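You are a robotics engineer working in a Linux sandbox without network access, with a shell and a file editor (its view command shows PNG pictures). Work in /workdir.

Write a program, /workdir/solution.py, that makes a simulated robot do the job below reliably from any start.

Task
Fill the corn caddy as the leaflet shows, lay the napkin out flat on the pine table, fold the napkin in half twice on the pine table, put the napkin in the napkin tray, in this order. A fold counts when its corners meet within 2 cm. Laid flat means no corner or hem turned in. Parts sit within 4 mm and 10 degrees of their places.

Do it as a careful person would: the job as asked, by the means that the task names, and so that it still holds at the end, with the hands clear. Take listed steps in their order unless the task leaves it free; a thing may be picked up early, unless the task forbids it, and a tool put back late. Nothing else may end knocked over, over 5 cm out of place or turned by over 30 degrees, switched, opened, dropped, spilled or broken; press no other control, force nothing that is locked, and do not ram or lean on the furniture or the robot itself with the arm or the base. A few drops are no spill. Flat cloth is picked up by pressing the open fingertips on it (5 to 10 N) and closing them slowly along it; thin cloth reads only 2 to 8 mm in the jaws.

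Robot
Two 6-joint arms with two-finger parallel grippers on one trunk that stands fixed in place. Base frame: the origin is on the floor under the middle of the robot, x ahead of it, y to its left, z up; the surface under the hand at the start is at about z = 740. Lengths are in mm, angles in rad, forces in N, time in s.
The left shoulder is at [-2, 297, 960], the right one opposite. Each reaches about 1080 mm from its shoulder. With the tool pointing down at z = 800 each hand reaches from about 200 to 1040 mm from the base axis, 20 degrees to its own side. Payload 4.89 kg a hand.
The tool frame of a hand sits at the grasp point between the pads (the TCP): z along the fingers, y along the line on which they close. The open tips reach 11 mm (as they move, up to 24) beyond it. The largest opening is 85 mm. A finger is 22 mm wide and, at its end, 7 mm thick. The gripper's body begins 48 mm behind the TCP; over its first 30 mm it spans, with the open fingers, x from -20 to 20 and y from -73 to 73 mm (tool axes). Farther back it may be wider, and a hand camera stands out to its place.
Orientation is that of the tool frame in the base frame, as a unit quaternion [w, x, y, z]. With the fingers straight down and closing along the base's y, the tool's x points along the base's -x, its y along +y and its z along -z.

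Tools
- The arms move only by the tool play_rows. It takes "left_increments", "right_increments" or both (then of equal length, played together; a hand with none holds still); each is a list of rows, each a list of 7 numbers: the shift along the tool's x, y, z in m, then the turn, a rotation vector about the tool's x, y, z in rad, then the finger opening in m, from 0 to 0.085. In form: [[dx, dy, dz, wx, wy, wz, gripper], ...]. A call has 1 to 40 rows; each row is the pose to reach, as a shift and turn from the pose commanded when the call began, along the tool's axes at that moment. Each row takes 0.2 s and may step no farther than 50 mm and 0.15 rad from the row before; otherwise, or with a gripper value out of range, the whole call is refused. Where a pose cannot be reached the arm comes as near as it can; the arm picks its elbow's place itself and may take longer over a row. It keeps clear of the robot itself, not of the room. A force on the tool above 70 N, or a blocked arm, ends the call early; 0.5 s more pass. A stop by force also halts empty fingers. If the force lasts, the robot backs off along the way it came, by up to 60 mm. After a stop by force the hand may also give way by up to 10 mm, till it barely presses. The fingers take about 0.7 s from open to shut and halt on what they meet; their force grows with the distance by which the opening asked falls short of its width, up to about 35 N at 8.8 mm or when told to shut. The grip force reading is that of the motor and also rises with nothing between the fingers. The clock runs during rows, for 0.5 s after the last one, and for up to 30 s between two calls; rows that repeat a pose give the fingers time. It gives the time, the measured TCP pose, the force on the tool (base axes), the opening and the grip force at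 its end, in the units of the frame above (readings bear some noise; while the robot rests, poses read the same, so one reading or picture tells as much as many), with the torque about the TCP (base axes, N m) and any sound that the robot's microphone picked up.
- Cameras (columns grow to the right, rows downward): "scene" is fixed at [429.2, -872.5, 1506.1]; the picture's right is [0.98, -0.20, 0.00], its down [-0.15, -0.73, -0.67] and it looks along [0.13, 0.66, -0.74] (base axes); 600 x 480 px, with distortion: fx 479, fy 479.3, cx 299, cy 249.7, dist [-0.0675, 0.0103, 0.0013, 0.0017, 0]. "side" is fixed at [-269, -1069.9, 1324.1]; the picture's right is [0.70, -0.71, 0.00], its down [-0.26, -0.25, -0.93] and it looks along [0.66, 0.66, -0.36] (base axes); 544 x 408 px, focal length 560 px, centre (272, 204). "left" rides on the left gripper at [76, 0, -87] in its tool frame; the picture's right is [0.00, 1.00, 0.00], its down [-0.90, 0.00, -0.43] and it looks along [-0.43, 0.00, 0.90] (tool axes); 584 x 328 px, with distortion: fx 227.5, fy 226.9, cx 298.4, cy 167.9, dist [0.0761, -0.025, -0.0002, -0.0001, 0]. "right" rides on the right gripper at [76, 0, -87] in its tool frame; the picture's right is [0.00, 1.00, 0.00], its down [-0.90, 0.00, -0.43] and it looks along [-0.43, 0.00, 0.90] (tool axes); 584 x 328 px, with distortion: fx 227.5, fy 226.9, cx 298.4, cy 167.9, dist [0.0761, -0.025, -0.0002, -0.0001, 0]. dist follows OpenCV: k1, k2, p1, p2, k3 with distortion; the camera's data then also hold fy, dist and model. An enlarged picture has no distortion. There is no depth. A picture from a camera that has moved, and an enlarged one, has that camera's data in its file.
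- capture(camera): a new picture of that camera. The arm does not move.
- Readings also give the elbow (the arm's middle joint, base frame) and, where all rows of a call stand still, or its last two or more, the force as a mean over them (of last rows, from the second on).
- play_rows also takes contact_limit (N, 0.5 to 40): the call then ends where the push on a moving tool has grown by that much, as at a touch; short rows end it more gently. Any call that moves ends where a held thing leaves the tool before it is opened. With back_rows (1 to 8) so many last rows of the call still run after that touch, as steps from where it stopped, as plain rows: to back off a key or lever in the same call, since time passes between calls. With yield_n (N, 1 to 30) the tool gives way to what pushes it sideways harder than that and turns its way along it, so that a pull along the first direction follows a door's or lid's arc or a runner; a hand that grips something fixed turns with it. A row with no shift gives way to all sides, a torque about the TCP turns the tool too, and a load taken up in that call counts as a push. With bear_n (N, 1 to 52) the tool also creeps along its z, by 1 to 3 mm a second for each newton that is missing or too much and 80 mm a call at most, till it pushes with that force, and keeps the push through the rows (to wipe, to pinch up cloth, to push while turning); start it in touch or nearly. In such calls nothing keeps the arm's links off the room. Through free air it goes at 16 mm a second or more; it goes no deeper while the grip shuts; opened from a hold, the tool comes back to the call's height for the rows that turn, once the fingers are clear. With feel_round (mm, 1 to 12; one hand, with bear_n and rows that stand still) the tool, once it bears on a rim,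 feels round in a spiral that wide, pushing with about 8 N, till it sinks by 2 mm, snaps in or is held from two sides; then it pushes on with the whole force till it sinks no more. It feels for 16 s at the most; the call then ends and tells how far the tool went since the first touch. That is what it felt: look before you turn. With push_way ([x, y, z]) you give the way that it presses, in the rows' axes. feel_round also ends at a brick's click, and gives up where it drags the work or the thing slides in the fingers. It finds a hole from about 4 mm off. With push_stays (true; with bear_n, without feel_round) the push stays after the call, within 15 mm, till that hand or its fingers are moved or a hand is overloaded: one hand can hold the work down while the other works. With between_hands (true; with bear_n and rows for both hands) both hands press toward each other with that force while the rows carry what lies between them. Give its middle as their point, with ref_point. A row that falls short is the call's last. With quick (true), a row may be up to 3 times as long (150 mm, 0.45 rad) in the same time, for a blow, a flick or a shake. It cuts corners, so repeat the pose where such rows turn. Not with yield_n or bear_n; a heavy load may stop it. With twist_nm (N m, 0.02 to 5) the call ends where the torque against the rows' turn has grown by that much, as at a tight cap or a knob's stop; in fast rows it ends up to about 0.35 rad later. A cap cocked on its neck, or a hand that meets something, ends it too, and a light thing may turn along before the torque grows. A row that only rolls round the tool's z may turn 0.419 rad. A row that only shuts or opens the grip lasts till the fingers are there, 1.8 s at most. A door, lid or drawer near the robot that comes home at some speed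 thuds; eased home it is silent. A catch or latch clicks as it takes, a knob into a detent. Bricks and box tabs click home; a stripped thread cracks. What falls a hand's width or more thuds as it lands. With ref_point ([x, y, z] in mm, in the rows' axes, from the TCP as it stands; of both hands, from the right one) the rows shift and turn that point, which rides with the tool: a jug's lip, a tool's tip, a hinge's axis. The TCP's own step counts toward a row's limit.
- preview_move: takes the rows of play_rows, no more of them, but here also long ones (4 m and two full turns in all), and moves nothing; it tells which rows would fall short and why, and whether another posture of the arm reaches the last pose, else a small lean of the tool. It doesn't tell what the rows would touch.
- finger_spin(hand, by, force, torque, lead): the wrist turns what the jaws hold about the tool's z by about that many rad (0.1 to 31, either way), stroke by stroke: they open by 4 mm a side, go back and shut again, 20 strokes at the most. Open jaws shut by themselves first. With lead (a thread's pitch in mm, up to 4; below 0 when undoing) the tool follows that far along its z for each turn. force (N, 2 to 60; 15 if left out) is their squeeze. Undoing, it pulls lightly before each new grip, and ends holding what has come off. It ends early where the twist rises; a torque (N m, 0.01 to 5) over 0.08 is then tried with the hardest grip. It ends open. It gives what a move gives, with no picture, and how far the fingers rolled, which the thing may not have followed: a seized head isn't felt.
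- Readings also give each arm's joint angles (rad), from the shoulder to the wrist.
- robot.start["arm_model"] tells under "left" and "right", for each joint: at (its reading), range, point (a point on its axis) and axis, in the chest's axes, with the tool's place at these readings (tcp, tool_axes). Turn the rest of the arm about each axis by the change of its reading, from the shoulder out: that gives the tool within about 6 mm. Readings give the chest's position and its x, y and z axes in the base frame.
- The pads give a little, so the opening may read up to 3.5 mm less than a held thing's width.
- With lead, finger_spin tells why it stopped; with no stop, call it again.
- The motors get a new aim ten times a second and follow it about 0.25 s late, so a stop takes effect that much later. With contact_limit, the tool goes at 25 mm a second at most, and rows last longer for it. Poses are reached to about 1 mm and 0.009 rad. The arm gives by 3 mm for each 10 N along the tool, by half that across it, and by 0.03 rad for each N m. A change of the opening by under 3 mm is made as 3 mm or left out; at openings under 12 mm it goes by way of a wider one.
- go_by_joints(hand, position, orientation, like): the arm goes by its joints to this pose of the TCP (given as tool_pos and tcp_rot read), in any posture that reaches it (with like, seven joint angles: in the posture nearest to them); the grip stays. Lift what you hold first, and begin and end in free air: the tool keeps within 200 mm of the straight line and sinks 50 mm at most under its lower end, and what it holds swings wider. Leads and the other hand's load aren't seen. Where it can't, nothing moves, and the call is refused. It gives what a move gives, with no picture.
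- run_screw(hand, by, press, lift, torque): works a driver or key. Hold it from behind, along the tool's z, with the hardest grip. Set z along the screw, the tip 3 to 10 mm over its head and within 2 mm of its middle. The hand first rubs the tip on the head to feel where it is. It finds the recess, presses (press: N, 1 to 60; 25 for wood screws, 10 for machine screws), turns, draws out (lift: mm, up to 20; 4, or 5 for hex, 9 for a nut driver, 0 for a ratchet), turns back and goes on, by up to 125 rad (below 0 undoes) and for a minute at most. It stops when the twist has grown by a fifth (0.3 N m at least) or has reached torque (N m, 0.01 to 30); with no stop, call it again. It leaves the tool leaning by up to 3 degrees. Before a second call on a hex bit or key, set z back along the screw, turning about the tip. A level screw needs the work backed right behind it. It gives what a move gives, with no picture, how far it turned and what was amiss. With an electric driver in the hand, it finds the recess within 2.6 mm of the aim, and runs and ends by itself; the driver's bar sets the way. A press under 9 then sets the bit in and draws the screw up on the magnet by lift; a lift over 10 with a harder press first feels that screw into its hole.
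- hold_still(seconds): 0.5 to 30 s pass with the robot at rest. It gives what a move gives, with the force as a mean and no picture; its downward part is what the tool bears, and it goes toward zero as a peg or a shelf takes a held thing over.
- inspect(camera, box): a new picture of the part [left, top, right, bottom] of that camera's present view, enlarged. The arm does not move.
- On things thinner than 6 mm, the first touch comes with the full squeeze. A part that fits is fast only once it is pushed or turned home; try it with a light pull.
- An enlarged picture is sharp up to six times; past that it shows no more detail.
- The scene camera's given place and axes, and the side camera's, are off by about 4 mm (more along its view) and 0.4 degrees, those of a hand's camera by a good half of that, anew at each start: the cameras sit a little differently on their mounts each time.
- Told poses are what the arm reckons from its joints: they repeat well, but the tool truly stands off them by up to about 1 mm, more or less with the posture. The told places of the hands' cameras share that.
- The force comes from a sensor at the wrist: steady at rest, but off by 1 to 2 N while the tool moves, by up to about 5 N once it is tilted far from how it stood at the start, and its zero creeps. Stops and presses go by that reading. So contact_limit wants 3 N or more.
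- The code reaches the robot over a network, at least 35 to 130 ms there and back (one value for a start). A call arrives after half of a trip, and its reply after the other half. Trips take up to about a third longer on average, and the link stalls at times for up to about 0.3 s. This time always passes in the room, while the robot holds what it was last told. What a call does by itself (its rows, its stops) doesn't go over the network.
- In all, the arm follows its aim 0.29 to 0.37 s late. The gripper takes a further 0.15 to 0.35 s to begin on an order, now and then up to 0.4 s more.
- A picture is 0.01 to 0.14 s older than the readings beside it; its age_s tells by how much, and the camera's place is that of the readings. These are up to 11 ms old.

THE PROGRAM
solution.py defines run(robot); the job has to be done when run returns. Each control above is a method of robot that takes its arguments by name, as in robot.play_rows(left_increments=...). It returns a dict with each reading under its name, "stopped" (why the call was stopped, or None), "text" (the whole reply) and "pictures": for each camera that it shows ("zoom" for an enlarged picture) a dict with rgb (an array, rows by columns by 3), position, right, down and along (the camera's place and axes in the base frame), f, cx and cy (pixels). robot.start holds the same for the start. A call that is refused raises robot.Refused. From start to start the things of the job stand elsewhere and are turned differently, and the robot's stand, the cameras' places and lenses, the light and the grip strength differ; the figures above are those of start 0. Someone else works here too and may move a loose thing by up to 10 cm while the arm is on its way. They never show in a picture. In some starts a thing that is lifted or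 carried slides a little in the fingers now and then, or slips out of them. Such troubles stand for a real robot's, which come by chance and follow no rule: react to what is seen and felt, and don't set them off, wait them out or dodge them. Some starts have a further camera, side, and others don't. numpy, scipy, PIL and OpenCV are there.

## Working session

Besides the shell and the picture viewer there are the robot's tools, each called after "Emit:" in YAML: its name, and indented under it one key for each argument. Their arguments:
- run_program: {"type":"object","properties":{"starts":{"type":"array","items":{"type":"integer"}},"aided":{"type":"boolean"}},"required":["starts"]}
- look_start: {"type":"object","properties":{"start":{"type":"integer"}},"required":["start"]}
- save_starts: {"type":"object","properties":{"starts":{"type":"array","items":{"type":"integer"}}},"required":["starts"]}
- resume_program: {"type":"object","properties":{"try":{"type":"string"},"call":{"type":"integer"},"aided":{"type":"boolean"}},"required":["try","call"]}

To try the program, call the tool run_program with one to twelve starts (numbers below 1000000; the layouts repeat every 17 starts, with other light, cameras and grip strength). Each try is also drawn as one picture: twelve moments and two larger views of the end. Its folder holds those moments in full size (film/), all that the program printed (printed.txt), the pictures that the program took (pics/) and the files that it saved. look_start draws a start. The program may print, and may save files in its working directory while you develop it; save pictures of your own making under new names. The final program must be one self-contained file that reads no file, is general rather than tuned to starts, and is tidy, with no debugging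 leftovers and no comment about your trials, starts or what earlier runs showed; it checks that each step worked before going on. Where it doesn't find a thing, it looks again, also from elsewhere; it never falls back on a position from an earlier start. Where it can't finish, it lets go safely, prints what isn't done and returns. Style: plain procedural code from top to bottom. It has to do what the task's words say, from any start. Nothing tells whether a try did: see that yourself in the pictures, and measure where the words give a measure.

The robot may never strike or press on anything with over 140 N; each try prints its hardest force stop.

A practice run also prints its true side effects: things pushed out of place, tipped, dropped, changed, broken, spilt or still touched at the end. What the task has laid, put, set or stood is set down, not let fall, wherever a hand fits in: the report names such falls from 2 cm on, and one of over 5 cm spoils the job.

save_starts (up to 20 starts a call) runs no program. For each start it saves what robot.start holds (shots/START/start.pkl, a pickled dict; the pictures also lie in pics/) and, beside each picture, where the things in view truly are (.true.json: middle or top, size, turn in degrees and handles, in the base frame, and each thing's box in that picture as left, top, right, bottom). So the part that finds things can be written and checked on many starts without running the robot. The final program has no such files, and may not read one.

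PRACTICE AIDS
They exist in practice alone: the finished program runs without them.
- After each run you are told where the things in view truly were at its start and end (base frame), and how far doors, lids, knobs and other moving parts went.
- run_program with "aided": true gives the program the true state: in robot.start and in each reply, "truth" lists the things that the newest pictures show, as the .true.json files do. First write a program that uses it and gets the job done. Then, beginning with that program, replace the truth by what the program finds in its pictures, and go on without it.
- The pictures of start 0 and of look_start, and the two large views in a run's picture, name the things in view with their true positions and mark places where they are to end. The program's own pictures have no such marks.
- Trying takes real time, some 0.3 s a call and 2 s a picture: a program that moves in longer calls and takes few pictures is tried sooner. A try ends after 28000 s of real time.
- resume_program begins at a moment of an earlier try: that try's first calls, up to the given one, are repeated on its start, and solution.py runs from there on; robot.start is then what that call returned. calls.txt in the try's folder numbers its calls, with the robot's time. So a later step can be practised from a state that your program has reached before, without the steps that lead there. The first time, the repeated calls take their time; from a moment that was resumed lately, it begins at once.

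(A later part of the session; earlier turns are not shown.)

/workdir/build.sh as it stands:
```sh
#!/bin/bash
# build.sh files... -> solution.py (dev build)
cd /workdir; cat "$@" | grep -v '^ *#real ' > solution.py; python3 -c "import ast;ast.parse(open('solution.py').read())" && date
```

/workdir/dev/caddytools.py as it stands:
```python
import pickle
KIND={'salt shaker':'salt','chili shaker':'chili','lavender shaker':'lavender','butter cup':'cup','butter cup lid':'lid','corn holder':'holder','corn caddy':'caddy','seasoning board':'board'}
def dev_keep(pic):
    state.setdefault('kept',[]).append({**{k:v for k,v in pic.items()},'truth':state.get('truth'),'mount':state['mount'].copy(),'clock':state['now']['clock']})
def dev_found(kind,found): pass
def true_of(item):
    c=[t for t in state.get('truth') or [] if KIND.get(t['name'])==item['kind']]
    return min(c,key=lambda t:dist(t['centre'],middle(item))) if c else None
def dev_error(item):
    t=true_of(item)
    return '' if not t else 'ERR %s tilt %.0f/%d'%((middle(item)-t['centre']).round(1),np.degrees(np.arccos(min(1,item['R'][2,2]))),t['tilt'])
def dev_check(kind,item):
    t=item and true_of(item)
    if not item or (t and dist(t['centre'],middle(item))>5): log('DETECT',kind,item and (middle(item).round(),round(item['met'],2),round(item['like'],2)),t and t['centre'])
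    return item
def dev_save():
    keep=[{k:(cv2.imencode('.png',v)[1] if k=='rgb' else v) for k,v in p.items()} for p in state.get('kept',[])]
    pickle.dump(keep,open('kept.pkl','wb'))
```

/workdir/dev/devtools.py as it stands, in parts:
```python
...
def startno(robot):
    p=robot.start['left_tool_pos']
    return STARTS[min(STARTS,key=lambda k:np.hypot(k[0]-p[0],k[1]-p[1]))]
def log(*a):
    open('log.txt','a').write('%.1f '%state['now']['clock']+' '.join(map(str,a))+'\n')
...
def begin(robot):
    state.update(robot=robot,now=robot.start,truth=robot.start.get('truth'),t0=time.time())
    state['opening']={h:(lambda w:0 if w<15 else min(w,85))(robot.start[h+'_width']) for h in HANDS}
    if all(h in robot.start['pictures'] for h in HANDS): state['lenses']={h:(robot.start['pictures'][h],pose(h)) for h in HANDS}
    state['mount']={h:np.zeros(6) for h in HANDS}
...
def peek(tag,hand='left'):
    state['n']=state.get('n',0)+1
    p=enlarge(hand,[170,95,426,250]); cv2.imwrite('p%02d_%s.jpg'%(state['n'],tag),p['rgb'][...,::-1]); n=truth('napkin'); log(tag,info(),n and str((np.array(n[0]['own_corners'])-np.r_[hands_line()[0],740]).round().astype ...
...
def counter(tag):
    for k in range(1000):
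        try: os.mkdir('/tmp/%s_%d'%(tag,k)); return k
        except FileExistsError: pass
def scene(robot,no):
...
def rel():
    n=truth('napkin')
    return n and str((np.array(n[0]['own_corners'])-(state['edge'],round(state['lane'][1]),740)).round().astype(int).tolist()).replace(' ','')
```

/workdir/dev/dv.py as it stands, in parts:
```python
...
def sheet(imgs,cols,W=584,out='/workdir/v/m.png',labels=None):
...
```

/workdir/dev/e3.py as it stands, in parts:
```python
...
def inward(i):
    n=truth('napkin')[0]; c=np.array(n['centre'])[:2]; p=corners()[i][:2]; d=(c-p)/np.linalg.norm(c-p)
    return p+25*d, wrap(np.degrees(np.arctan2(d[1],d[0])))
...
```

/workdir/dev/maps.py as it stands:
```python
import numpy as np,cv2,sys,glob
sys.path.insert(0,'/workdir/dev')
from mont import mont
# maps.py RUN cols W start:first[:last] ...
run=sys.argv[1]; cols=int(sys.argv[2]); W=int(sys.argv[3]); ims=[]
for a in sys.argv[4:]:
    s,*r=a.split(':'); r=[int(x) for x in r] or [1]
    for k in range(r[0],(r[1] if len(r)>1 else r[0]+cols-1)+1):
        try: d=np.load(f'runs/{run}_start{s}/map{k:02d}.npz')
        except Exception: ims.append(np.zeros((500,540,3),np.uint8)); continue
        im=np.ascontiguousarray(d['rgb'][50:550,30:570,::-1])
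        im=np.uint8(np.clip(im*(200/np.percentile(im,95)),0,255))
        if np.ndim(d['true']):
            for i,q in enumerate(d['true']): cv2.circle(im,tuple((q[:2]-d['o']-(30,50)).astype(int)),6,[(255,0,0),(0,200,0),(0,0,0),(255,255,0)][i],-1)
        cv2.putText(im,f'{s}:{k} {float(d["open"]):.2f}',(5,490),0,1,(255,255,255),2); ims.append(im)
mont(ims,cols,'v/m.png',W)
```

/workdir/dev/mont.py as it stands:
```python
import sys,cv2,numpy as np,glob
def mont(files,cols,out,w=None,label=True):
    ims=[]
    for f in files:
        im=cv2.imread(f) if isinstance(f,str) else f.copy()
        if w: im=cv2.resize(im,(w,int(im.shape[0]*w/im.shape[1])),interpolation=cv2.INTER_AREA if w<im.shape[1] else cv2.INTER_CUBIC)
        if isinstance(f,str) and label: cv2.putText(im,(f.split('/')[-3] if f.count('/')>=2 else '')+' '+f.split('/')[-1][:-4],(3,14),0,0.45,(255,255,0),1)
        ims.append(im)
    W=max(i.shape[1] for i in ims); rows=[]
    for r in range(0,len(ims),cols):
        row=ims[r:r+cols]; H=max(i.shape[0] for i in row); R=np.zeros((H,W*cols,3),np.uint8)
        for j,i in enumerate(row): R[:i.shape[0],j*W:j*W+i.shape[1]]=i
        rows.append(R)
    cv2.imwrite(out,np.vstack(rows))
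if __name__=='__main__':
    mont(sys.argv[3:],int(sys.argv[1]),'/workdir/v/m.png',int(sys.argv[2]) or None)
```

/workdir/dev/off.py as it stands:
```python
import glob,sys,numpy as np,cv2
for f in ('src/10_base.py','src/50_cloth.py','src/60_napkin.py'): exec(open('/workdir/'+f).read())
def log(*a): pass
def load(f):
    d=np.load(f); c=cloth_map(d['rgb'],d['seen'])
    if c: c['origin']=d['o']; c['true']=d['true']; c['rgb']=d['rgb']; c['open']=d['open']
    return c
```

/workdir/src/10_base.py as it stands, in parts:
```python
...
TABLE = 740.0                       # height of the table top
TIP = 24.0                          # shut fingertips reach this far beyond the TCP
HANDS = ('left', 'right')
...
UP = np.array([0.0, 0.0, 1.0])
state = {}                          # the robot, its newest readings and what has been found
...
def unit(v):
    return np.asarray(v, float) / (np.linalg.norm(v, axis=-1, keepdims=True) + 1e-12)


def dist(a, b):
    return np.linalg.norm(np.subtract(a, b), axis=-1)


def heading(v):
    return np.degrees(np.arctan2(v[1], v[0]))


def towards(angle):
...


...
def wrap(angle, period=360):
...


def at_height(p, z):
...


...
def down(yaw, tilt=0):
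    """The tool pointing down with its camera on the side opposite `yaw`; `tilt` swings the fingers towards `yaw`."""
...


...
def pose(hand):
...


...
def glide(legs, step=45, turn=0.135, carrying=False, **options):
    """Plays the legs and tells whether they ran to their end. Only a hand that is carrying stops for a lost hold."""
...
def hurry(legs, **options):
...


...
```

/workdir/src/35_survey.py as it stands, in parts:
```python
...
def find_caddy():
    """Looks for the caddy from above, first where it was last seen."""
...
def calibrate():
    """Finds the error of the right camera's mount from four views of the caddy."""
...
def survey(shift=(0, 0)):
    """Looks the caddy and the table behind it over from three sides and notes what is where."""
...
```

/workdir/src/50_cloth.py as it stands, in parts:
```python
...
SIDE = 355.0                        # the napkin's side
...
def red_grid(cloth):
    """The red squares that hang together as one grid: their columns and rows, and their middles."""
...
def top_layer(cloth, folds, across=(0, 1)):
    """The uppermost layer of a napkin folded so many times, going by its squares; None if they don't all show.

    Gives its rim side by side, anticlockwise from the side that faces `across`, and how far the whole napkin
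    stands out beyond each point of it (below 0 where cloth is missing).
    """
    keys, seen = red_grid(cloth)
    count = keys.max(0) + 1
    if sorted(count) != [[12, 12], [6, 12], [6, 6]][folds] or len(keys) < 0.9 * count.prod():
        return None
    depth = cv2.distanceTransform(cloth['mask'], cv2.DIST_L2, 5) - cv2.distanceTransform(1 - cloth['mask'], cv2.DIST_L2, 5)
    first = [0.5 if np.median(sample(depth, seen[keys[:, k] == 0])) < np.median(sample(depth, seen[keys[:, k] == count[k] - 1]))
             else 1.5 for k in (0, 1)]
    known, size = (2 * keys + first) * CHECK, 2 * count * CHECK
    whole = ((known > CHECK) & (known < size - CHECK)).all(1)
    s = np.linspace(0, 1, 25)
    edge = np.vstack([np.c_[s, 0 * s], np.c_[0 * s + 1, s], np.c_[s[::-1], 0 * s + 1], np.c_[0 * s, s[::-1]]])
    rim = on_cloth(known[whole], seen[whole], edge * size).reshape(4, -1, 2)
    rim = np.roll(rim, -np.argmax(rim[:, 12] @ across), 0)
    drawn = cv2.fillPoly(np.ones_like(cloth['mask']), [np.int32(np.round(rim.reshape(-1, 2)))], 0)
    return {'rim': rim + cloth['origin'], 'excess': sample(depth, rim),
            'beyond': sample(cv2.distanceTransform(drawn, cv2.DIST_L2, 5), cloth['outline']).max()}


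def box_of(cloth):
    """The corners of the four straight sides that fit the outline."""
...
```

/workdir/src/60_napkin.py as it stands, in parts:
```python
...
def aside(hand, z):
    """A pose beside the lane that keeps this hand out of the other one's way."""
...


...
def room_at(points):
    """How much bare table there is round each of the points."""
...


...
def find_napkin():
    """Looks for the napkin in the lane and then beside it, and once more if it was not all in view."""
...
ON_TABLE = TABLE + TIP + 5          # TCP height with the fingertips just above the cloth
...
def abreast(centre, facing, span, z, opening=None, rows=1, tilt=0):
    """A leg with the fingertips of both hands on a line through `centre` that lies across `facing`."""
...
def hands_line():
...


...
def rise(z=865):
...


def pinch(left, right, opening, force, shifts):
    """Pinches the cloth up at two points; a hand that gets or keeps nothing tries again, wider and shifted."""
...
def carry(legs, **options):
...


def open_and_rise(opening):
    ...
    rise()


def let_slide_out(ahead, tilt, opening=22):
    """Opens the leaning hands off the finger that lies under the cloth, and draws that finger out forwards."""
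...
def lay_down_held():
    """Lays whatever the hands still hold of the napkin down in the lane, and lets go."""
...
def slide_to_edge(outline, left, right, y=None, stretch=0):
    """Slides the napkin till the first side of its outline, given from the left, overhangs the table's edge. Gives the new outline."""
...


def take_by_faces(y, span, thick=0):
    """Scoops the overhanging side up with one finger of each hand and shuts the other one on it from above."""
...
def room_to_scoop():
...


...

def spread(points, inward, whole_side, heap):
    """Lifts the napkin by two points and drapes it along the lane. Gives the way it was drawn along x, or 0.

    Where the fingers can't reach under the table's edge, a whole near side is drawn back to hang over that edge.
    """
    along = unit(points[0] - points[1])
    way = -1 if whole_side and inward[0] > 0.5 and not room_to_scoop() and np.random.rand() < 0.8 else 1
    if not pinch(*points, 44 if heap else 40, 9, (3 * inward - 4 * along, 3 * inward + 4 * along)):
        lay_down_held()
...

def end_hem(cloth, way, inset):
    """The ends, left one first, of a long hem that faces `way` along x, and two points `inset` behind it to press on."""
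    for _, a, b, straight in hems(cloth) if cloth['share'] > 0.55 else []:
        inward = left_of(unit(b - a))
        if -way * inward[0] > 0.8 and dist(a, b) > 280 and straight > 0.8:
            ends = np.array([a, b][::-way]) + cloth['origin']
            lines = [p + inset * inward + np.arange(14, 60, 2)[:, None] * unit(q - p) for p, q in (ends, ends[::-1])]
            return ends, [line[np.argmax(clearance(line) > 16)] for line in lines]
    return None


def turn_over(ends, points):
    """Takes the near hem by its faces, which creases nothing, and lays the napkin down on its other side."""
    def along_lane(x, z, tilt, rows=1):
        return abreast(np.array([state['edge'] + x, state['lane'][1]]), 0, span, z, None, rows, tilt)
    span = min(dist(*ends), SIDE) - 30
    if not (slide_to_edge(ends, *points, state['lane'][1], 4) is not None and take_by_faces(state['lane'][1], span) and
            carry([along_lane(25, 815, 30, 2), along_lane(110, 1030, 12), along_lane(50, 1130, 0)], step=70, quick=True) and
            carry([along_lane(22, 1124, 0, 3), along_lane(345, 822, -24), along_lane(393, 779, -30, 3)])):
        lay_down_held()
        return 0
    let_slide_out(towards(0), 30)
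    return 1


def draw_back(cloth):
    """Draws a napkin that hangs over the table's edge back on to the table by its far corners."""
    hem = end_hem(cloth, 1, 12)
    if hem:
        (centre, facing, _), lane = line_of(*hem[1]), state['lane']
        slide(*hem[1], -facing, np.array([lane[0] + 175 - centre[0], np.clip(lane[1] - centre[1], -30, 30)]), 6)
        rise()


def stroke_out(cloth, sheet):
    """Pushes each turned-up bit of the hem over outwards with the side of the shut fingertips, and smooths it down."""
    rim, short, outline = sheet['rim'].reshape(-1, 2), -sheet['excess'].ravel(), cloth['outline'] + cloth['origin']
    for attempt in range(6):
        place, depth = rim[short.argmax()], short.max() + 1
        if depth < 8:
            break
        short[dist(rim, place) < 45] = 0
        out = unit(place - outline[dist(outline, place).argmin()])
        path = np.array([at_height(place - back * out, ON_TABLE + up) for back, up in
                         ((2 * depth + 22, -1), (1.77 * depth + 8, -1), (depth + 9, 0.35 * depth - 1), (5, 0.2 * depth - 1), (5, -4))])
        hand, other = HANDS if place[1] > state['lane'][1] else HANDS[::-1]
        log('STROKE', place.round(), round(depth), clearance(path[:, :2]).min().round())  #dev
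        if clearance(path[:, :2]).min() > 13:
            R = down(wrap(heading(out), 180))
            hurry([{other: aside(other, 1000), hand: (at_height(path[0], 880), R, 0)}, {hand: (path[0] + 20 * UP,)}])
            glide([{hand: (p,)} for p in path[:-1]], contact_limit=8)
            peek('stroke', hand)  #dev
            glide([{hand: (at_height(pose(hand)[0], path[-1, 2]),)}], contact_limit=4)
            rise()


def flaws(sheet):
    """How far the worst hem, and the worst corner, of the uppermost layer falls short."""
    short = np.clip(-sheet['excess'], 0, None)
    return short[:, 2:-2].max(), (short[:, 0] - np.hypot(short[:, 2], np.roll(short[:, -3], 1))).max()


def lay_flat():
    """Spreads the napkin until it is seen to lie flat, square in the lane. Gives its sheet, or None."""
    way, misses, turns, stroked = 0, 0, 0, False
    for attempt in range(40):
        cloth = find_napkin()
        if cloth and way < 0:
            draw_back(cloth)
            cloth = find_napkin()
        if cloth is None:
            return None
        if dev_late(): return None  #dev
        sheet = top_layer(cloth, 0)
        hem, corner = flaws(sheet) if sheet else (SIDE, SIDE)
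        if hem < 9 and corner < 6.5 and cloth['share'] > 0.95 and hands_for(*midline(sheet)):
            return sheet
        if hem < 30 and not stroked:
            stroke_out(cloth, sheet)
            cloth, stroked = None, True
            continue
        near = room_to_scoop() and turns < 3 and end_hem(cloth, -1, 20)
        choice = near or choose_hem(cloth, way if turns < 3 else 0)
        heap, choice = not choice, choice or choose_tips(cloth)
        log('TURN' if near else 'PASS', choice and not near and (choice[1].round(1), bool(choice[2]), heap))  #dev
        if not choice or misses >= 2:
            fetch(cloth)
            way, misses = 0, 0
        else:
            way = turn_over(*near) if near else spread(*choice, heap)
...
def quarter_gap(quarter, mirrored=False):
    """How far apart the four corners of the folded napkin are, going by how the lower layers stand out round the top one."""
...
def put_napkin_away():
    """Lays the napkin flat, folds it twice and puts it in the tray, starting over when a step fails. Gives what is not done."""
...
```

```bash
cd /workdir && python3 - <<'E'
def sub(f,a,b,n=1):
    s=open(f).read(); assert s.count(a)>=1,(f,a); open(f,'w').write(s.replace(a,b))
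f='src/60_napkin.py'
sub(f,"((2 * depth + 22, -1), (1.77 * depth + 8, -1), (depth + 9, 0.35 * depth - 1), (5, 0.2 * depth - 1), (5, -4))","((2 * depth + 22, 0), (1.77 * depth + 8, 0), (depth + 9, 0.35 * depth), (5, 0.2 * depth), (5, -4))")
sub(f,"if cloth and way < 0:","if cloth and way < 0 and not stroked:")
sub(f,"            cloth, stroked = None, True\n","            stroked = True\n")
sub(f,"""            ends = np.array([a, b][::-way]) + cloth['origin']
""","""            ends = []
            for p, q in ((a, b), (b, a))[::-way]:
                along, off = (cloth['outline'] - p) @ unit(q - p), (cloth['outline'] - p) @ inward
                ends.append(p + inward * np.median(off[(along > 10) & (along < 40) & (off < 40)]))
            ends = np.array(ends) + cloth['origin']
""")
E
cat > dev/q1.py <<'E'
def run(robot):
    scene(robot, 0); state.update(up=6,most=30)
    for k in range(2):
        cloth = find_napkin(); log(rel())
        near = end_hem(cloth, -1, 20); log(near)
        turn_over(*near)
    cloth = find_napkin(); log(rel())
E
./build.sh src/*.py dev/devtools.py dev/caddytools.py dev/q1.py; python3 dev/names.py
python3 - <<'E'
exec(open('/workdir/dev/off.py').read())
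state.update(edge=353,caddy={'p':np.array([450,-1400,740.]),'R':np.eye(3),'kind':'c'},board=[])
clearance=lambda p: np.full(p.shape[:-1],100.)
for s,ks in ((0,(3,4,6)),(3,(3,4,7)),(10,(3,7)),(12,(5,6)),(13,(4,5,8)),(16,(3,5)),(8,(3,6,7)),(7,(5,)),(6,(5,6,7))):
  for k in ks:
    c=load(f'/workdir/runs/037_start{s}/map{k:02d}.npz'); h=end_hem(c,-1,20)
    print(s,k,round(c['share'],2),h and (h[0].round().tolist(),np.round(h[1]).tolist()),c['true'][np.argsort(c['true'][:,0])[:2],:2].round().tolist())
for k in (29,30):
    c=load(f'/workdir/runs/037_start12/map{k:02d}.npz'); keys,seen=red_grid(c); print(keys.max(0)+1,len(keys))
E
```

```text
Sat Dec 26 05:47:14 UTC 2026
undefined glob 2030
unused ['optimize', 'on_plane', 'fill_caddy', 'put_napkin_away', 'startno', 'shot', 'scene_shot', 'corner_shots', 'resumed', 'tray_view', 'counter', 'dev_save']
0 3 0.71 ([[468.0, 96.0], [488.0, -221.0]], [[489.0, 84.0], [507.0, -206.0]]) [[466.0, 96.0], [498.0, -224.0]]
0 4 0.77 ([[442.0, 100.0], [460.0, -228.0]], [[462.0, 88.0], [479.0, -213.0]]) [[439.0, 100.0], [469.0, -228.0]]
0 6 0.99 ([[372.0, 138.0], [375.0, -207.0]], [[392.0, 124.0], [395.0, -193.0]]) [[370.0, 137.0], [376.0, -210.0]]
3 3 0.78 ([[450.0, 63.0], [443.0, -270.0]], [[470.0, 49.0], [463.0, -256.0]]) [[445.0, -272.0], [458.0, 64.0]]
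3 4 0.85 ([[429.0, 78.0], [410.0, -255.0]], [[449.0, 63.0], [431.0, -242.0]]) [[412.0, -259.0], [431.0, 78.0]]
3 7 0.83 ([[482.0, 104.0], [474.0, -253.0]], [[501.0, 89.0], [494.0, -239.0]]) [[480.0, 86.0], [490.0, -253.0]]
10 3 0.76 ([[363.0, 70.0], [378.0, -237.0]], [[383.0, 57.0], [398.0, -222.0]]) [[362.0, 84.0], [381.0, -240.0]]
10 7 0.82 ([[369.0, 79.0], [369.0, -269.0]], [[389.0, 65.0], [389.0, -255.0]]) [[370.0, -272.0], [371.0, 82.0]]
12 5 0.76 ([[485.0, 99.0], [508.0, -242.0]], [[506.0, 86.0], [527.0, -227.0]]) [[491.0, 99.0], [515.0, -248.0]]
12 6 0.82 ([[466.0, 98.0], [480.0, -247.0]], [[487.0, 85.0], [500.0, -232.0]]) [[469.0, 97.0], [484.0, -251.0]]
13 4 0.78 ([[359.0, 102.0], [373.0, -232.0]], [[380.0, 89.0], [392.0, -217.0]]) [[359.0, 102.0], [395.0, -229.0]]
13 5 0.86 ([[325.0, 92.0], [373.0, -233.0]], [[347.0, 82.0], [390.0, -216.0]]) [[325.0, 94.0], [398.0, -235.0]]
13 8 0.81 ([[359.0, 86.0], [387.0, -263.0]], [[380.0, 74.0], [405.0, -247.0]]) [[360.0, 84.0], [405.0, -255.0]]
16 3 0.73 ([[360.0, 93.0], [361.0, -262.0]], [[380.0, 79.0], [381.0, -249.0]]) [[359.0, 88.0], [362.0, -262.0]]
16 5 0.82 ([[423.0, 98.0], [402.0, -251.0]], [[442.0, 83.0], [423.0, -238.0]]) [[404.0, -255.0], [422.0, 99.0]]
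8 3 0.76 None [[381.0, 30.0], [387.0, -236.0]]
8 6 0.84 None [[459.0, 58.0], [506.0, -235.0]]
8 7 0.95 ([[405.0, 51.0], [447.0, -231.0]], [[427.0, 40.0], [465.0, -214.0]]) [[401.0, 51.0], [492.0, -235.0]]
7 5 0.69 ([[532.0, 62.0], [603.0, -248.0]], [[555.0, 53.0], [619.0, -230.0]]) [[530.0, 67.0], [629.0, -253.0]]
6 5 0.65 ([[482.0, 47.0], [455.0, -244.0]], [[501.0, 31.0], [476.0, -232.0]]) [[447.0, -223.0], [480.0, 45.0]]
6 6 0.72 ([[406.0, 111.0], [402.0, -218.0]], [[426.0, 97.0], [422.0, -205.0]]) [[402.0, -226.0], [406.0, 110.0]]
6 7 0.93 ([[414.0, 119.0], [430.0, -210.0]], [[435.0, 107.0], [449.0, -194.0]]) [[414.0, 116.0], [429.0, -204.0]]
[6 7] 39
[6 7] 38
```

Emit:
resume_program:
  try: "037_start0"
  call: 70
  aided: true

```text
start 0: the program ran to its end; ended at 189 s after 28 calls; force stops 0; side effects: none; picture: runs/041_start0/film.png
truly, at the start (base frame, mm): corn caddy middle [457.0, -394.0, 756.0], turned -80.0 degrees; salt shaker middle [637.0, -401.0, 784.0], turned -165.0 degrees; chili shaker middle [744.0, -370.0, 772.0], turned 136.0 degrees; lavender shaker middle [703.0, -433.0, 784.0], turned -21.0 degrees; butter cup middle [595.0, -543.0, 760.0], turned -45.0 degrees; butter cup lid middle [684.0, -265.0, 764.0], turned 136.0 degrees; corn holder middle [783.0, -440.0, 749.0], turned 35.0 degrees; corn holder middle [624.0, -292.0, 761.0], turned 129.0 degrees; napkin middle [598.0, -34.0, 761.0], its own corners [[598.0, -128.0, 741.0], [509.0, -51.0, 741.0], [674.0, 66.0, 742.0], [656.0, -24.0, 777.0]], 22% lying open; pine table top [748.0, -240.0, 740.0], turned 90.0 degrees; napkin tray top [516.0, 309.0, 746.0], turned -96.0 degrees; seasoning board middle [643.0, -370.0, 758.0], turned -90.0 degrees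; napkin tray middle [516.0, 309.0, 755.0], turned -96.0 degrees
truly, at the end (base frame, mm): corn caddy middle [457.0, -394.0, 756.0], turned -80.0 degrees; salt shaker middle [637.0, -401.0, 784.0], turned -165.0 degrees; chili shaker middle [744.0, -370.0, 772.0], turned 136.0 degrees; lavender shaker middle [703.0, -433.0, 784.0], turned -21.0 degrees; butter cup middle [595.0, -543.0, 760.0], turned -45.0 degrees; butter cup lid middle [684.0, -265.0, 764.0], turned 136.0 degrees; corn holder middle [783.0, -440.0, 749.0], turned 35.0 degrees; corn holder middle [624.0, -292.0, 761.0], turned 129.0 degrees; napkin middle [618.0, -40.0, 741.0], its own corners [[742.0, -220.0, 748.0], [447.0, -216.0, 744.0], [446.0, 138.0, 741.0], [742.0, 133.0, 747.0]], 91% lying open; pine table top [748.0, -240.0, 740.0], turned 90.0 degrees; napkin tray top [516.0, 309.0, 746.0], turned -96.0 degrees; napkin tray middle [516.0, 309.0, 755.0], turned -96.0 degrees
```

```bash
cd /workdir; cat runs/041_start0/log.txt; python3 dev/maps.py 041 3 400 0:1; cp v/m.png v/m1.png; python3 dev/mont.py 4 450 runs/041_start0/p0*.jpg
```

```text
132.8 scene 353.0 [583.         -40.31683447] [(array([ 457., -394.,  740.]), array([ 86., 111.,   0.])), (array([ 643., -370.,  740.]), array([ 73., 115.,   0.])), (array([516., 309., 740.]), array([135., 135.,   0.]))]
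134.2 VIEW 1=0.98 (0.99) f2/2 z [1,6,1,1] real 7
134.2 [[374,-168,1],[20,-172,6],[11,176,1],[363,185,1]]
134.2 (array([[ 368.45618539,  131.18496799],
       [ 374.32812121, -211.02357396]]), [array([388.69293337, 117.55805525]), array([ 394.08448959, -196.65460779])])
143.9 under [[379,116,738],[379,-197,738]] [84.8, 85.3] [[305,-172,1],[-50,-175,5],[-55,175,-6],[298,180,1]] 45
147.8 faces [[348,116,773],[348,-197,773]] [1.5, 1.5] [[336,-171,1],[-5,-168,21],[-11,170,31],[329,181,1]] 67
161.3 VIEW 2=0.92 (0.91)  z [1,1,4,1] real 143
161.3 [[104,-165,1],[399,-174,1],[416,174,4],[121,183,1]]
161.3 (array([[ 445.735177  ,  146.88858394],
       [ 427.44726142, -202.54534027]]), [array([464.97453251, 131.8321107 ]), array([ 448.15001748, -189.64008146])])
171.3 under [[379,120,738],[378,-200,739]] [85.3, 85.3] [[-21,-180,1],[274,-173,1],[273,177,4],[-23,172,1]] 177
175.2 faces [[348,120,774],[348,-200,773]] [2.0, 2.0] [[2,-179,8],[300,-175,1],[301,177,4],[4,172,7]] 190
188.5 VIEW 3=0.91 (0.91)  z [8,4,1,7] real 265
188.5 [[389,-180,8],[94,-176,4],[93,178,1],[389,173,7]]
```

View /workdir/v/m1.png

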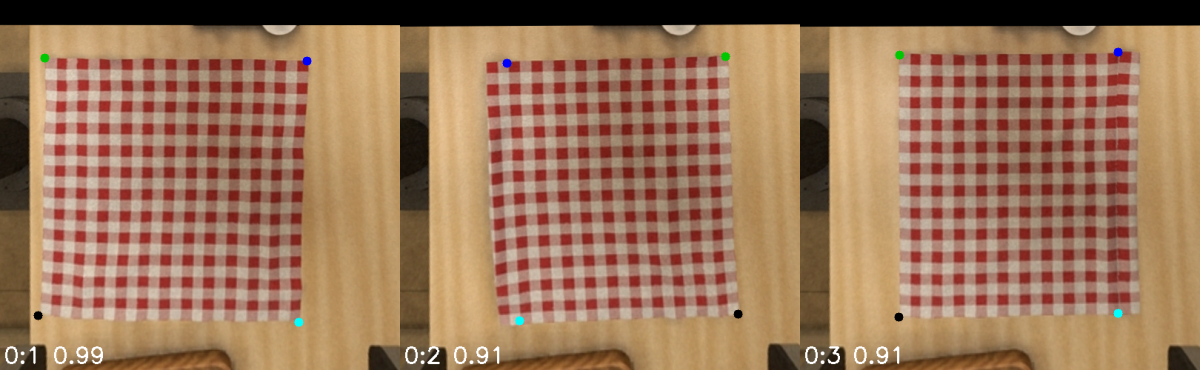

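View /workdir/v/m.png

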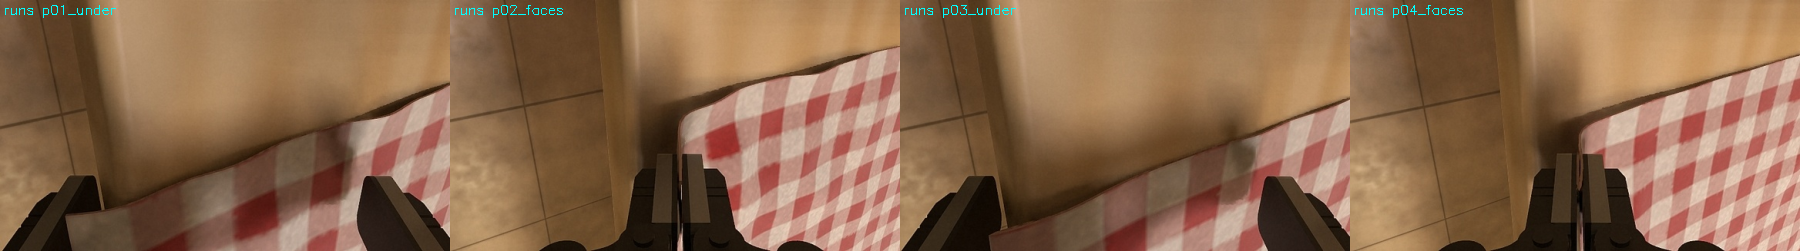

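```bash
cd /workdir && tail -3 runs/041_start0/calls.txt && python3 - <<'E'
def sub(f,a,b,n=1):
    s=open(f).read(); assert s.count(a)>=1,(f,a); open(f,'w').write(s.replace(a,b))
f='src/60_napkin.py'
s=open(f).read()
i,j=s.index("def spread("),s.index("def end_hem(")
s=s[:i]+'''def in_lane(x, z, span, tilt=0, rows=1):
    """A leg with both hands abreast in the lane, `x` behind the table's edge."""
    return abreast(np.array([state['edge'] + x, state['lane'][1]]), 0, span, z, None, rows, tilt)


def over_the_edge(span, length):
    """The legs that lower the hanging napkin in front of the table and start it back over the edge, so that its end trails."""
    z = TABLE + TIP + length - 80
    return [in_lane(-25, z, span, -15, 3), in_lane(70, z + 10, span, -15, 3), in_lane(180, z - 15, span, -15, 3)]


def spread(points, inward, whole_side, heap):
    """Lifts the napkin by two points and drapes it along the lane. Gives the way it was drawn along x, or 0.

    Where the fingers can't reach under the table's edge, a whole near side is drawn back to hang over that edge.
    """
    along = unit(points[0] - points[1])
    way = -1 if whole_side and inward[0] > 0.5 and not room_to_scoop() and np.random.rand() < 0.8 else 1
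    if not pinch(*points, 44 if heap else 40, 9, (3 * inward - 4 * along, 3 * inward + 4 * along)):
        lay_down_held()
        return 0
    centre, facing, span = hands_line()
    x, top, tilt = (416, 1095, 0) if way < 0 else (-25, 1100 if whole_side else 1185, -15)
    over = centre + 90 * inward
    over[0] = np.clip(over[0], state['edge'] + 35, state['edge'] + 370)
    held = carry([abreast(centre + 20 * inward, facing, span - 5, 830, rows=2), abreast(over, 0.7 * facing, span - 6, 1060),
                  in_lane(x, top, max(span - 7, 150), tilt)], step=70, turn=0.22, quick=True)
    if held and not whole_side:
        glide([in_lane(x, top, SIDE - 5, tilt)], contact_limit=3)
        span = hands_line()[2] - 6
    if way < 0:
        legs = [in_lane(x, 1070, span - 4, rows=2), in_lane(38, 810, span - 3, -15), in_lane(-12, ON_TABLE + 9, span - 2, -20, 2)]
    else:
        end = 375 if heap else 400
        legs = over_the_edge(span - 4, 290 if whole_side else 340) + [
            in_lane(end - 40, 818, span - 3, -5), in_lane(end, 806, span - 2, rows=2), in_lane(end - 18, ON_TABLE + 2, span - 2, rows=3)]
    if not (held and carry(legs)):
        lay_down_held()
        return 0
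    open_and_rise(44)
    return way


'''+s[j:]
i,j=s.index("def turn_over("),s.index("def draw_back(")
s=s[:i]+'''def turn_over(ends, points):
    """Takes the near hem by its faces, which creases nothing, and lays the napkin down on its other side."""
    span = min(dist(*ends), SIDE) - 30
    if not (slide_to_edge(ends, *points, state['lane'][1], 4) is not None and take_by_faces(state['lane'][1], span) and
            carry([in_lane(25, 815, span, 30, 2), in_lane(70, 1030, span, 10), in_lane(-25, 1135, span, -15)], step=70, quick=True) and
            carry(over_the_edge(span, SIDE - 18) + [in_lane(345, 826, span, -24), in_lane(393, 779, span, -30, 3)])):
        lay_down_held()
        return 0
    let_slide_out(towards(0), 30)
    return 1


'''+s[j:]
i,j=s.index("def stroke_out("),s.index("def flaws(")
s=s[:i]+'''def shortfalls(cloth, sheet):
    """The places where the hem of a nearly open napkin may be turned in, each with the way from there to where it belongs."""
    outline, found = cloth['outline'] + cloth['origin'], []
    if sheet:
        rim, short = sheet['rim'].reshape(-1, 2), -sheet['excess'].ravel()
        while short.max() > 6.5:
            place = rim[short.argmax()]
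            crease = outline[dist(outline, place).argmin()]
            found.append((crease, unit(place - crease) * (short.max() + 1)))
            short[dist(rim, place) < 55] = 0
    elif cloth['share'] > 0.84:
        box = box_of(cloth) + cloth['origin']
        for a, b, c, d in (np.roll(box, k, 0) for k in range(4)):
            for f in (0.5, 0.15, 0.85):
                crease, opposite = a + f * (b - a), d + f * (c - d)
                if dist(crease, opposite) < SIDE - 12:
                    found.append((crease, unit(crease - opposite) * (SIDE - dist(crease, opposite))))
    return [(crease, way) for crease, way in found if dist(way, 0) < 50]


def stroke_out(crease, way):
    """Pushes a turned-up bit of the hem over outwards with the side of the shut fingertips, and smooths it down."""
    depth, out = dist(way, 0), unit(way)
    path = np.array([at_height(crease + (front - 11) * out, ON_TABLE + up) for front, up in
                     ((-depth - 11, 0), (4 - 0.8 * depth, 0), (0, 0.45 * depth), (depth + 6, 0.2 * depth))])
    hand, other = HANDS if crease[1] > state['lane'][1] else HANDS[::-1]
    log('STROKE', crease.round(), way.round(), room_at(path[:, :2]).min().round())  #dev
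    if room_at(path[:, :2]).min() > 12:
        hurry([{other: aside(other, 1000), hand: (at_height(path[0], 870), down(wrap(heading(out), 180)), 0)}, {hand: (path[0] + 12 * UP,)}])
        glide([{hand: (p,)} for p in path], contact_limit=8)
        peek('stroke', hand)  #dev
        glide([{hand: (at_height(pose(hand)[0], ON_TABLE - 4),)}], contact_limit=4)
        rise()


'''+s[j:]
s=s.replace('''        if hem < 30 and not stroked:
            stroke_out(cloth, sheet)
            stroked = True
            continue
''','''        if not stroked and shortfalls(cloth, sheet):
            for crease, short in shortfalls(cloth, sheet):
                stroke_out(crease, short)
            stroked = True
            continue
''')
open(f,'w').write(s)
E
cat > dev/q1.py <<'E'
def run(robot):
    scene(robot, 0); state.update(up=6,most=30)
    if counter('q1a')==0:
        cloth = find_napkin(); log(rel()); sh=shortfalls(cloth, top_layer(cloth,0)); log(sh)
        for c,w in sh:
            if w[0]>0: stroke_out(c,w); log(rel())
        cloth = find_napkin(); log(rel())
    else:
        cloth = find_napkin(); log(rel())
        turn_over(*end_hem(cloth, -1, 20))
        cloth = find_napkin(); log(rel())
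E
./build.sh src/*.py dev/devtools.py dev/caddytools.py dev/q1.py; python3 dev/names.py
python3 - <<'E'
exec(open('/workdir/dev/off.py').read())
for k in (2,3):
    c=load(f'/workdir/runs/041_start0/map{k:02d}.npz'); sh=top_layer(c,0); print(bool(sh),[(a.round().tolist(),b.round().tolist()) for a,b in shortfalls(c,sh)])
E
```

```text
96 186.6 s play_rows
97 188.5 s play_rows
98 188.6 s inspect
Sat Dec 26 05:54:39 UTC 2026
undefined glob 2050
unused ['optimize', 'on_plane', 'fill_caddy', 'put_napkin_away', 'startno', 'shot', 'scene_shot', 'corner_shots', 'resumed', 'tray_view', 'dev_save']
False [([434.0, -29.0], [-28.0, 1.0]), ([440.0, 94.0], [-30.0, 1.0]), ([429.0, -153.0], [-27.0, 1.0]), ([761.0, -40.0], [28.0, -1.0]), ([757.0, -162.0], [27.0, -1.0]), ([765.0, 82.0], [30.0, -1.0])]
False [([447.0, -39.0], [-34.0, 0.0]), ([447.0, 85.0], [-34.0, 1.0]), ([447.0, -163.0], [-33.0, 0.0]), ([769.0, -43.0], [34.0, -0.0]), ([769.0, -165.0], [33.0, -0.0]), ([768.0, 80.0], [34.0, -1.0])]
```

Emit:
resume_program:
  try: "041_start0"
  call: 98
  aided: true

```text
start 0: the program ran to its end; ended at 220 s after 21 calls; force stops 0; side effects: none; picture: runs/042_start0/film.png
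truly, at the start (base frame, mm): corn caddy middle [457.0, -394.0, 756.0], turned -80.0 degrees; salt shaker middle [637.0, -401.0, 784.0], turned -165.0 degrees; chili shaker middle [744.0, -370.0, 772.0], turned 136.0 degrees; lavender shaker middle [703.0, -433.0, 784.0], turned -21.0 degrees; butter cup middle [595.0, -543.0, 760.0], turned -45.0 degrees; butter cup lid middle [684.0, -265.0, 764.0], turned 136.0 degrees; corn holder middle [783.0, -440.0, 749.0], turned 35.0 degrees; corn holder middle [624.0, -292.0, 761.0], turned 129.0 degrees; napkin middle [598.0, -34.0, 761.0], its own corners [[598.0, -128.0, 741.0], [509.0, -51.0, 741.0], [674.0, 66.0, 742.0], [656.0, -24.0, 777.0]], 22% lying open; pine table top [748.0, -240.0, 740.0], turned 90.0 degrees; napkin tray top [516.0, 309.0, 746.0], turned -96.0 degrees; seasoning board middle [643.0, -370.0, 758.0], turned -90.0 degrees; napkin tray middle [516.0, 309.0, 755.0], turned -96.0 degrees
truly, at the end (base frame, mm): corn caddy middle [457.0, -394.0, 756.0], turned -80.0 degrees; salt shaker middle [637.0, -401.0, 784.0], turned -165.0 degrees; chili shaker middle [744.0, -370.0, 772.0], turned 136.0 degrees; lavender shaker middle [703.0, -433.0, 784.0], turned -21.0 degrees; butter cup middle [595.0, -543.0, 760.0], turned -45.0 degrees; butter cup lid middle [684.0, -265.0, 764.0], turned 136.0 degrees; corn holder middle [783.0, -440.0, 749.0], turned 35.0 degrees; corn holder middle [624.0, -292.0, 761.0], turned 129.0 degrees; napkin middle [618.0, -40.0, 741.0], its own corners [[742.0, -220.0, 748.0], [447.0, -216.0, 744.0], [446.0, 138.0, 741.0], [742.0, 133.0, 747.0]], 91% lying open; pine table top [748.0, -240.0, 740.0], turned 90.0 degrees; napkin tray top [516.0, 309.0, 746.0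], turned -96.0 degrees; napkin tray middle [516.0, 309.0, 755.0], turned -96.0 degrees
```

Emit:
resume_program:
  try: "041_start0"
  call: 98
  aided: true

```text
start 0: the program ran to its end; ended at 220 s after 16 calls; force stops 0; side effects: none; picture: runs/043_start0/film.png
truly, at the start (base frame, mm): corn caddy middle [457.0, -394.0, 756.0], turned -80.0 degrees; salt shaker middle [637.0, -401.0, 784.0], turned -165.0 degrees; chili shaker middle [744.0, -370.0, 772.0], turned 136.0 degrees; lavender shaker middle [703.0, -433.0, 784.0], turned -21.0 degrees; butter cup middle [595.0, -543.0, 760.0], turned -45.0 degrees; butter cup lid middle [684.0, -265.0, 764.0], turned 136.0 degrees; corn holder middle [783.0, -440.0, 749.0], turned 35.0 degrees; corn holder middle [624.0, -292.0, 761.0], turned 129.0 degrees; napkin middle [598.0, -34.0, 761.0], its own corners [[598.0, -128.0, 741.0], [509.0, -51.0, 741.0], [674.0, 66.0, 742.0], [656.0, -24.0, 777.0]], 22% lying open; pine table top [748.0, -240.0, 740.0], turned 90.0 degrees; napkin tray top [516.0, 309.0, 746.0], turned -96.0 degrees; seasoning board middle [643.0, -370.0, 758.0], turned -90.0 degrees; napkin tray middle [516.0, 309.0, 755.0], turned -96.0 degrees
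truly, at the end (base frame, mm): corn caddy middle [457.0, -394.0, 756.0], turned -80.0 degrees; salt shaker middle [637.0, -401.0, 784.0], turned -165.0 degrees; chili shaker middle [744.0, -370.0, 772.0], turned 136.0 degrees; lavender shaker middle [703.0, -433.0, 784.0], turned -21.0 degrees; butter cup middle [595.0, -543.0, 760.0], turned -45.0 degrees; butter cup lid middle [684.0, -265.0, 764.0], turned 136.0 degrees; corn holder middle [783.0, -440.0, 749.0], turned 35.0 degrees; corn holder middle [624.0, -292.0, 761.0], turned 129.0 degrees; napkin middle [588.0, -40.0, 741.0], its own corners [[409.0, -219.0, 743.0], [763.0, -217.0, 741.0], [767.0, 133.0, 745.0], [413.0, 138.0, 741.0]], 100% lying open; pine table top [748.0, -240.0, 740.0], turned 90.0 degrees; napkin tray top [516.0, 309.0, 746.0], turned -96.0 degrees; napkin tray middle [516.0, 309.0, 755.0], turned -96.0 degrees
```

```bash
cd /workdir; tail -n +2 runs/042_start0/log.txt; tail -n +2 runs/043_start0/log.txt; python3 dev/maps.py 042 2 400 0:1; cp v/m.png v/m1.png;  python3 dev/maps.py 043 2 400 0:1; cp v/m.png v/m2.png; python3 dev/mont.py 3 600 runs/042_start0/p0*.jpg v/m1.png v/m2.png
```

```text
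190.0 VIEW 1=0.91 (0.91)  z [8,4,1,7] real 5
190.0 [[389,-180,8],[94,-176,4],[93,178,1],[389,173,7]]
190.0 [(array([447.15768433, -39.19477941]), array([-33.79097604,   0.3291408 ])), (array([447.41477966,  85.28224848]), array([-34.70315995,   0.53590937])), (array([ 446.90058899, -163.67180731]), array([-32.86720681,   0.13381938])), (array([768.34986877, -42.32334997]), array([33.79097604, -0.3291408 ])), (array([ 769.03043976, -164.98336431]), array([32.86720681, -0.13381938])), (array([767.66929779,  80.33666437]), array([34.70315995, -0.53590937]))]
190.0 STROKE [768. -42.] [34. -0.] 198.0
197.6 stroke [[552,270,1000],[796,-43,776]] [85.3, 0.0] [[68,-334,8],[-227,-330,4],[-228,24,1],[68,19,7]] 26
200.1 [[389,-180,8],[94,-176,4],[93,178,1],[389,173,7]]
200.1 STROKE [ 769. -165.] [33. -0.] 90.0
206.3 stroke [[553,269,1000],[796,-165,775]] [85.3, 0.0] [[67,-272,8],[-228,-268,4],[-229,86,1],[67,81,7]] 50
208.5 [[389,-180,8],[94,-176,4],[93,178,1],[389,173,7]]
208.5 STROKE [768.  80.] [35. -1.] 95.0
215.7 stroke [[798,79,776],[554,-350,1002]] [0.0, 85.3] [[66,-85,8],[-229,-81,4],[-230,273,1],[66,268,7]] 77
218.0 [[389,-180,8],[94,-176,4],[93,178,1],[389,173,7]]
219.9 VIEW 2=0.91 (0.91)  z [8,4,1,7] real 87
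219.9 [[389,-180,8],[94,-176,4],[93,178,1],[389,173,7]]
190.0 VIEW 1=0.91 (0.91)  z [8,4,1,7] real 5
190.0 [[389,-180,8],[94,-176,4],[93,178,1],[389,173,7]]
200.4 under [[378,120,739],[379,-201,738]] [84.8, 85.3] [[241,-182,8],[-55,-177,2],[-54,178,-3],[243,172,7]] 44
204.3 faces [[348,120,772],[348,-200,774]] [1.5, 1.5] [[272,-182,8],[-10,-169,28],[-11,169,30],[273,172,7]] 64
219.4 VIEW 2=0.99 (1.00) f2/5 z [3,1,5,1] real 150
219.4 [[56,-179,3],[410,-177,1],[414,173,5],[60,178,1]]
```

View /workdir/v/m.png

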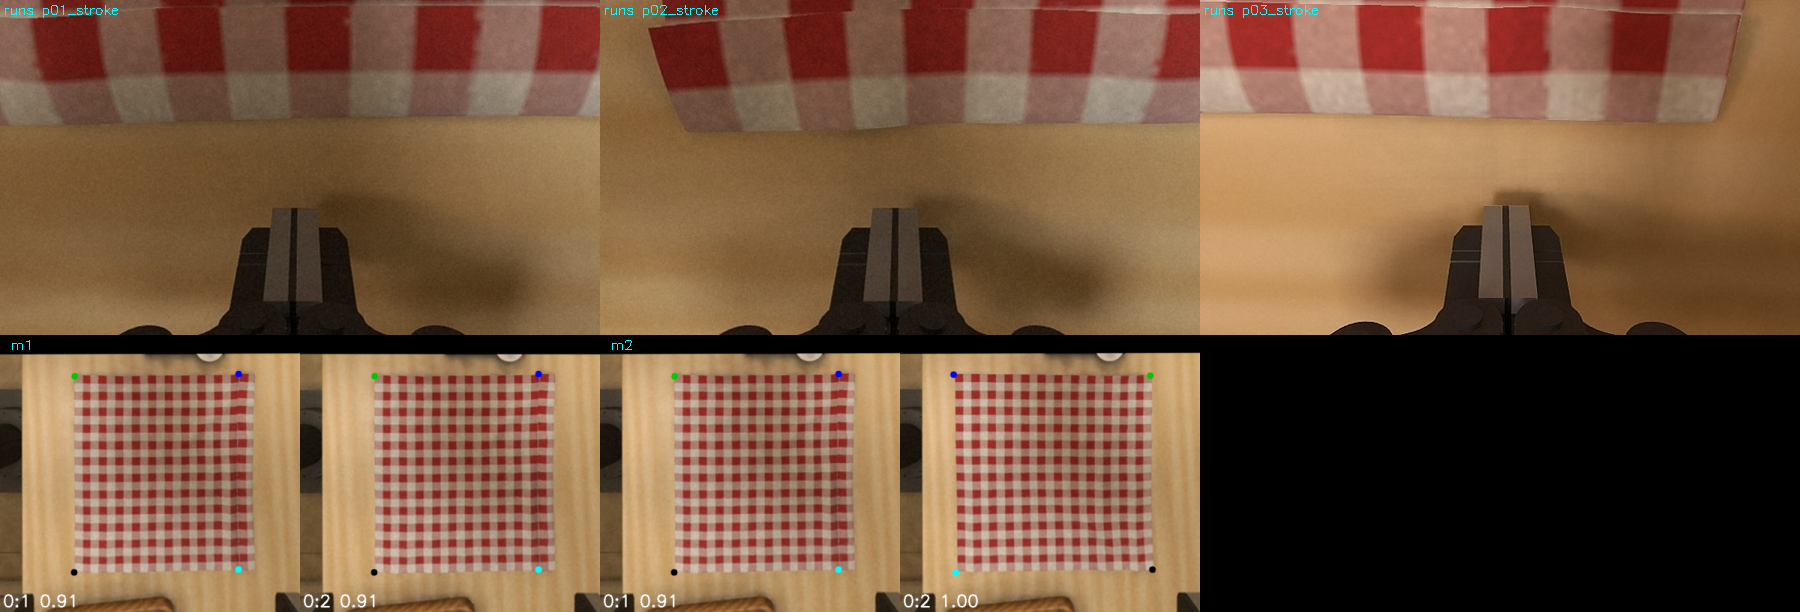

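```bash
cd /workdir; python3 - <<'E'
def sub(f,a,b,n=1):
    s=open(f).read(); assert s.count(a)>=1,(f,a); open(f,'w').write(s.replace(a,b))
f='src/60_napkin.py'
s=open(f).read()
i,j=s.index("def shortfalls("),s.index("def stroke_out(")
s=s[:i]+'''def shortfalls(cloth, sheet):
    """The places where the hem of a nearly open napkin is turned in, each with the way from there to where it belongs."""
    outline, found = cloth['outline'] + cloth['origin'], []
    rim, short = sheet['rim'].reshape(-1, 2), -sheet['excess'].ravel()
    while 6.5 < short.max() < 40 and len(found) < 4:
        place = rim[short.argmax()]
        crease = outline[dist(outline, place).argmin()]
        found.append((crease, unit(place - crease) * (short.max() + 1)))
        short[dist(rim, place) < 70] = 0
    return found


'''+s[j:]
s=s.replace("if not stroked and shortfalls(cloth, sheet):","if sheet and not stroked and shortfalls(cloth, sheet):")
s=s.replace("((-depth - 11, 0), (4 - 0.8 * depth, 0), (0, 0.45 * depth), (depth + 6, 0.2 * depth))","((-depth - 11, -1), (4 - 0.8 * depth, -1), (0, 0.4 * depth - 1), (depth + 6, 0.15 * depth))")
open(f,'w').write(s)
sub('src/50_cloth.py',"""    count = keys.max(0) + 1
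    if sorted(count) != [[12, 12], [6, 12], [6, 6]][folds] or len(keys) < 0.9 * count.prod():
        return None
""","""    count = np.array([[12, 12], [6, 12], [6, 6]][folds])[np.argsort(keys.max(0))]
    spare = keys.max(0) + 1 - count
    if spare.min() < 0 or spare.max() > min(folds, 1):
        return None
    inside = max((((keys >= shift) & (keys < count + shift)).all(1) for shift in np.ndindex(*spare + 1)), key=np.sum)
    keys, seen = keys[inside] - keys[inside].min(0), seen[inside]
    if len(keys) < 0.9 * count.prod():
        return None
""")
E
cat > dev/n1.py <<'E'
def dev_keep(pic): pass
def run(robot):
    begin(robot); no=startno(robot)
    i=[0,2,3,6,7,8,10,11,12,13,14,16].index(no)
    state.update(seated=list(range(7)),loose=[],board=[],failed=[],limit=1500,up=[2,9,15][i%3],most=30)
    hurry([{'left':([420,430,1080],down(-20),85)}])
    any(find_caddy() and calibrate() for k in range(3)); survey()
    log('RESULT',put_napkin_away())
E
python3 - <<'E'
exec(open('/workdir/dev/off.py').read())
log=print
for s,k in ((12,29),(12,30),(2,12),(2,13),(6,21),(6,22),(0,9),(10,19)):
    c=load(f'/workdir/runs/037_start{s}/map{k:02d}.npz'); q=top_layer(c,2); print(s,k,q and (quarter_gap(q),quarter_gap(q,True)))
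E
python3 - <<'E'
import pickle,numpy as np,glob
for s in range(17):
    st=pickle.load(open(f'/workdir/shots/{s}/start.pkl','rb'))
    import json
    t=json.load(open(glob.glob(f'/workdir/shots/{s}/pics/*scene*.true.json')[0])); t=t if isinstance(t,list) else t.get('things',t)
    c=[x for x in t if x['name']=='corn caddy' and 'centre' in x]; T=[x for x in t if x['name']=='pine table' and 'top' in x][0]['top']
    print(s,st['right_tool_pos'],c and c[0]['centre'],T[0]-395,T[1])
E
```

```text
gap [ 5. -2.  3. 10.  9. 15.]
gap [-1.  4.  1.  3.  9. 10.]
12 29 (np.float32(14.8166485), np.float32(10.373234))
gap [ 8. -1.  2. 11. 10. 16.]
gap [-1.  7.  1.  6. 10. 17.]
12 30 (np.float32(16.49266), np.float32(17.312002))
gap [ 9.  0.  4.  1.  8. 13.]
gap [ 1.  8.  2.  1.  8. 19.]
2 12 (np.float32(13.210325), np.float32(18.93556))
gap [23. -2.  2.  8. 23. 25.]
gap [-1. 21.  2. -2. 23. 44.]
2 13 (np.float32(25.491087), np.float32(44.166237))
gap [ 6.  2.  4.  1.  6. 14.]
gap [ 3.  4.  4.  1.  6. 15.]
6 21 (np.float32(14.013997), np.float32(14.576623))
gap [ 8.  0.  4. 12. 20. 20.]
gap [ 1.  6.  4.  3. 20. 18.]
6 22 (np.float32(19.884743), np.float32(17.701109))
gap [-1.  2. 10. 36. 45. 48.]
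gap [ 2. -2.  2.  4. 45.  7.]
0 9 (np.float32(47.842396), np.float32(7.28011))
gap [ 5.  1. 18.  9. 51. 30.]
gap [ 1.  4. 18.  1. 51. 23.]
10 19 (np.float32(29.771257), np.float32(22.888973))
0 [450.8, -414.2, 1080.0] [457.0, -394.0, 756.0] 353.0 -240.0
1 [511.0, -375.8, 1027.8] [504.0, -323.0, 756.0] 403.0 -190.0
2 [460.5, -467.4, 1054.5] [462.0, -391.0, 756.0] 353.0 -290.0
3 [477.7, -486.5, 1078.7] [456.0, -397.0, 756.0] 353.0 -290.0
4 [625.5, -348.6, 1017.5] [504.0, -331.0, 756.0] 403.0 -190.0
5 [570.4, -449.8, 1047.4] [491.0, -309.0, 756.0] 403.0 -190.0
6 [516.3, -401.4, 1001.4] [451.0, -397.0, 756.0] 353.0 -240.0
7 [501.1, -414.8, 1011.3] [497.0, -351.0, 756.0] 403.0 -240.0
8 [488.2, -463.0, 1021.5] [472.0, -400.0, 756.0] 353.0 -290.0
9 [532.1, -420.0, 1077.0] [401.0, -364.0, 756.0] 303.0 -240.0
10 [461.6, -419.5, 1063.3] [369.0, -424.0, 756.0] 253.0 -290.0
11 [509.9, -482.8, 1029.5] [318.0, -331.0, 756.0] 203.0 -190.0
12 [474.8, -379.9, 1004.3] [443.0, -436.0, 756.0] 353.0 -290.0
13 [455.5, -490.8, 979.8] [356.0, -407.0, 756.0] 253.0 -290.0
14 [508.1, -315.6, 996.9] [348.0, -305.0, 756.0] 253.0 -190.0
15 [440.8, -409.1, 1063.9] [451.0, -371.0, 756.0] 353.0 -240.0
16 [476.4, -520.4, 1025.0] [394.0, -413.0, 756.0] 303.0 -290.0
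```

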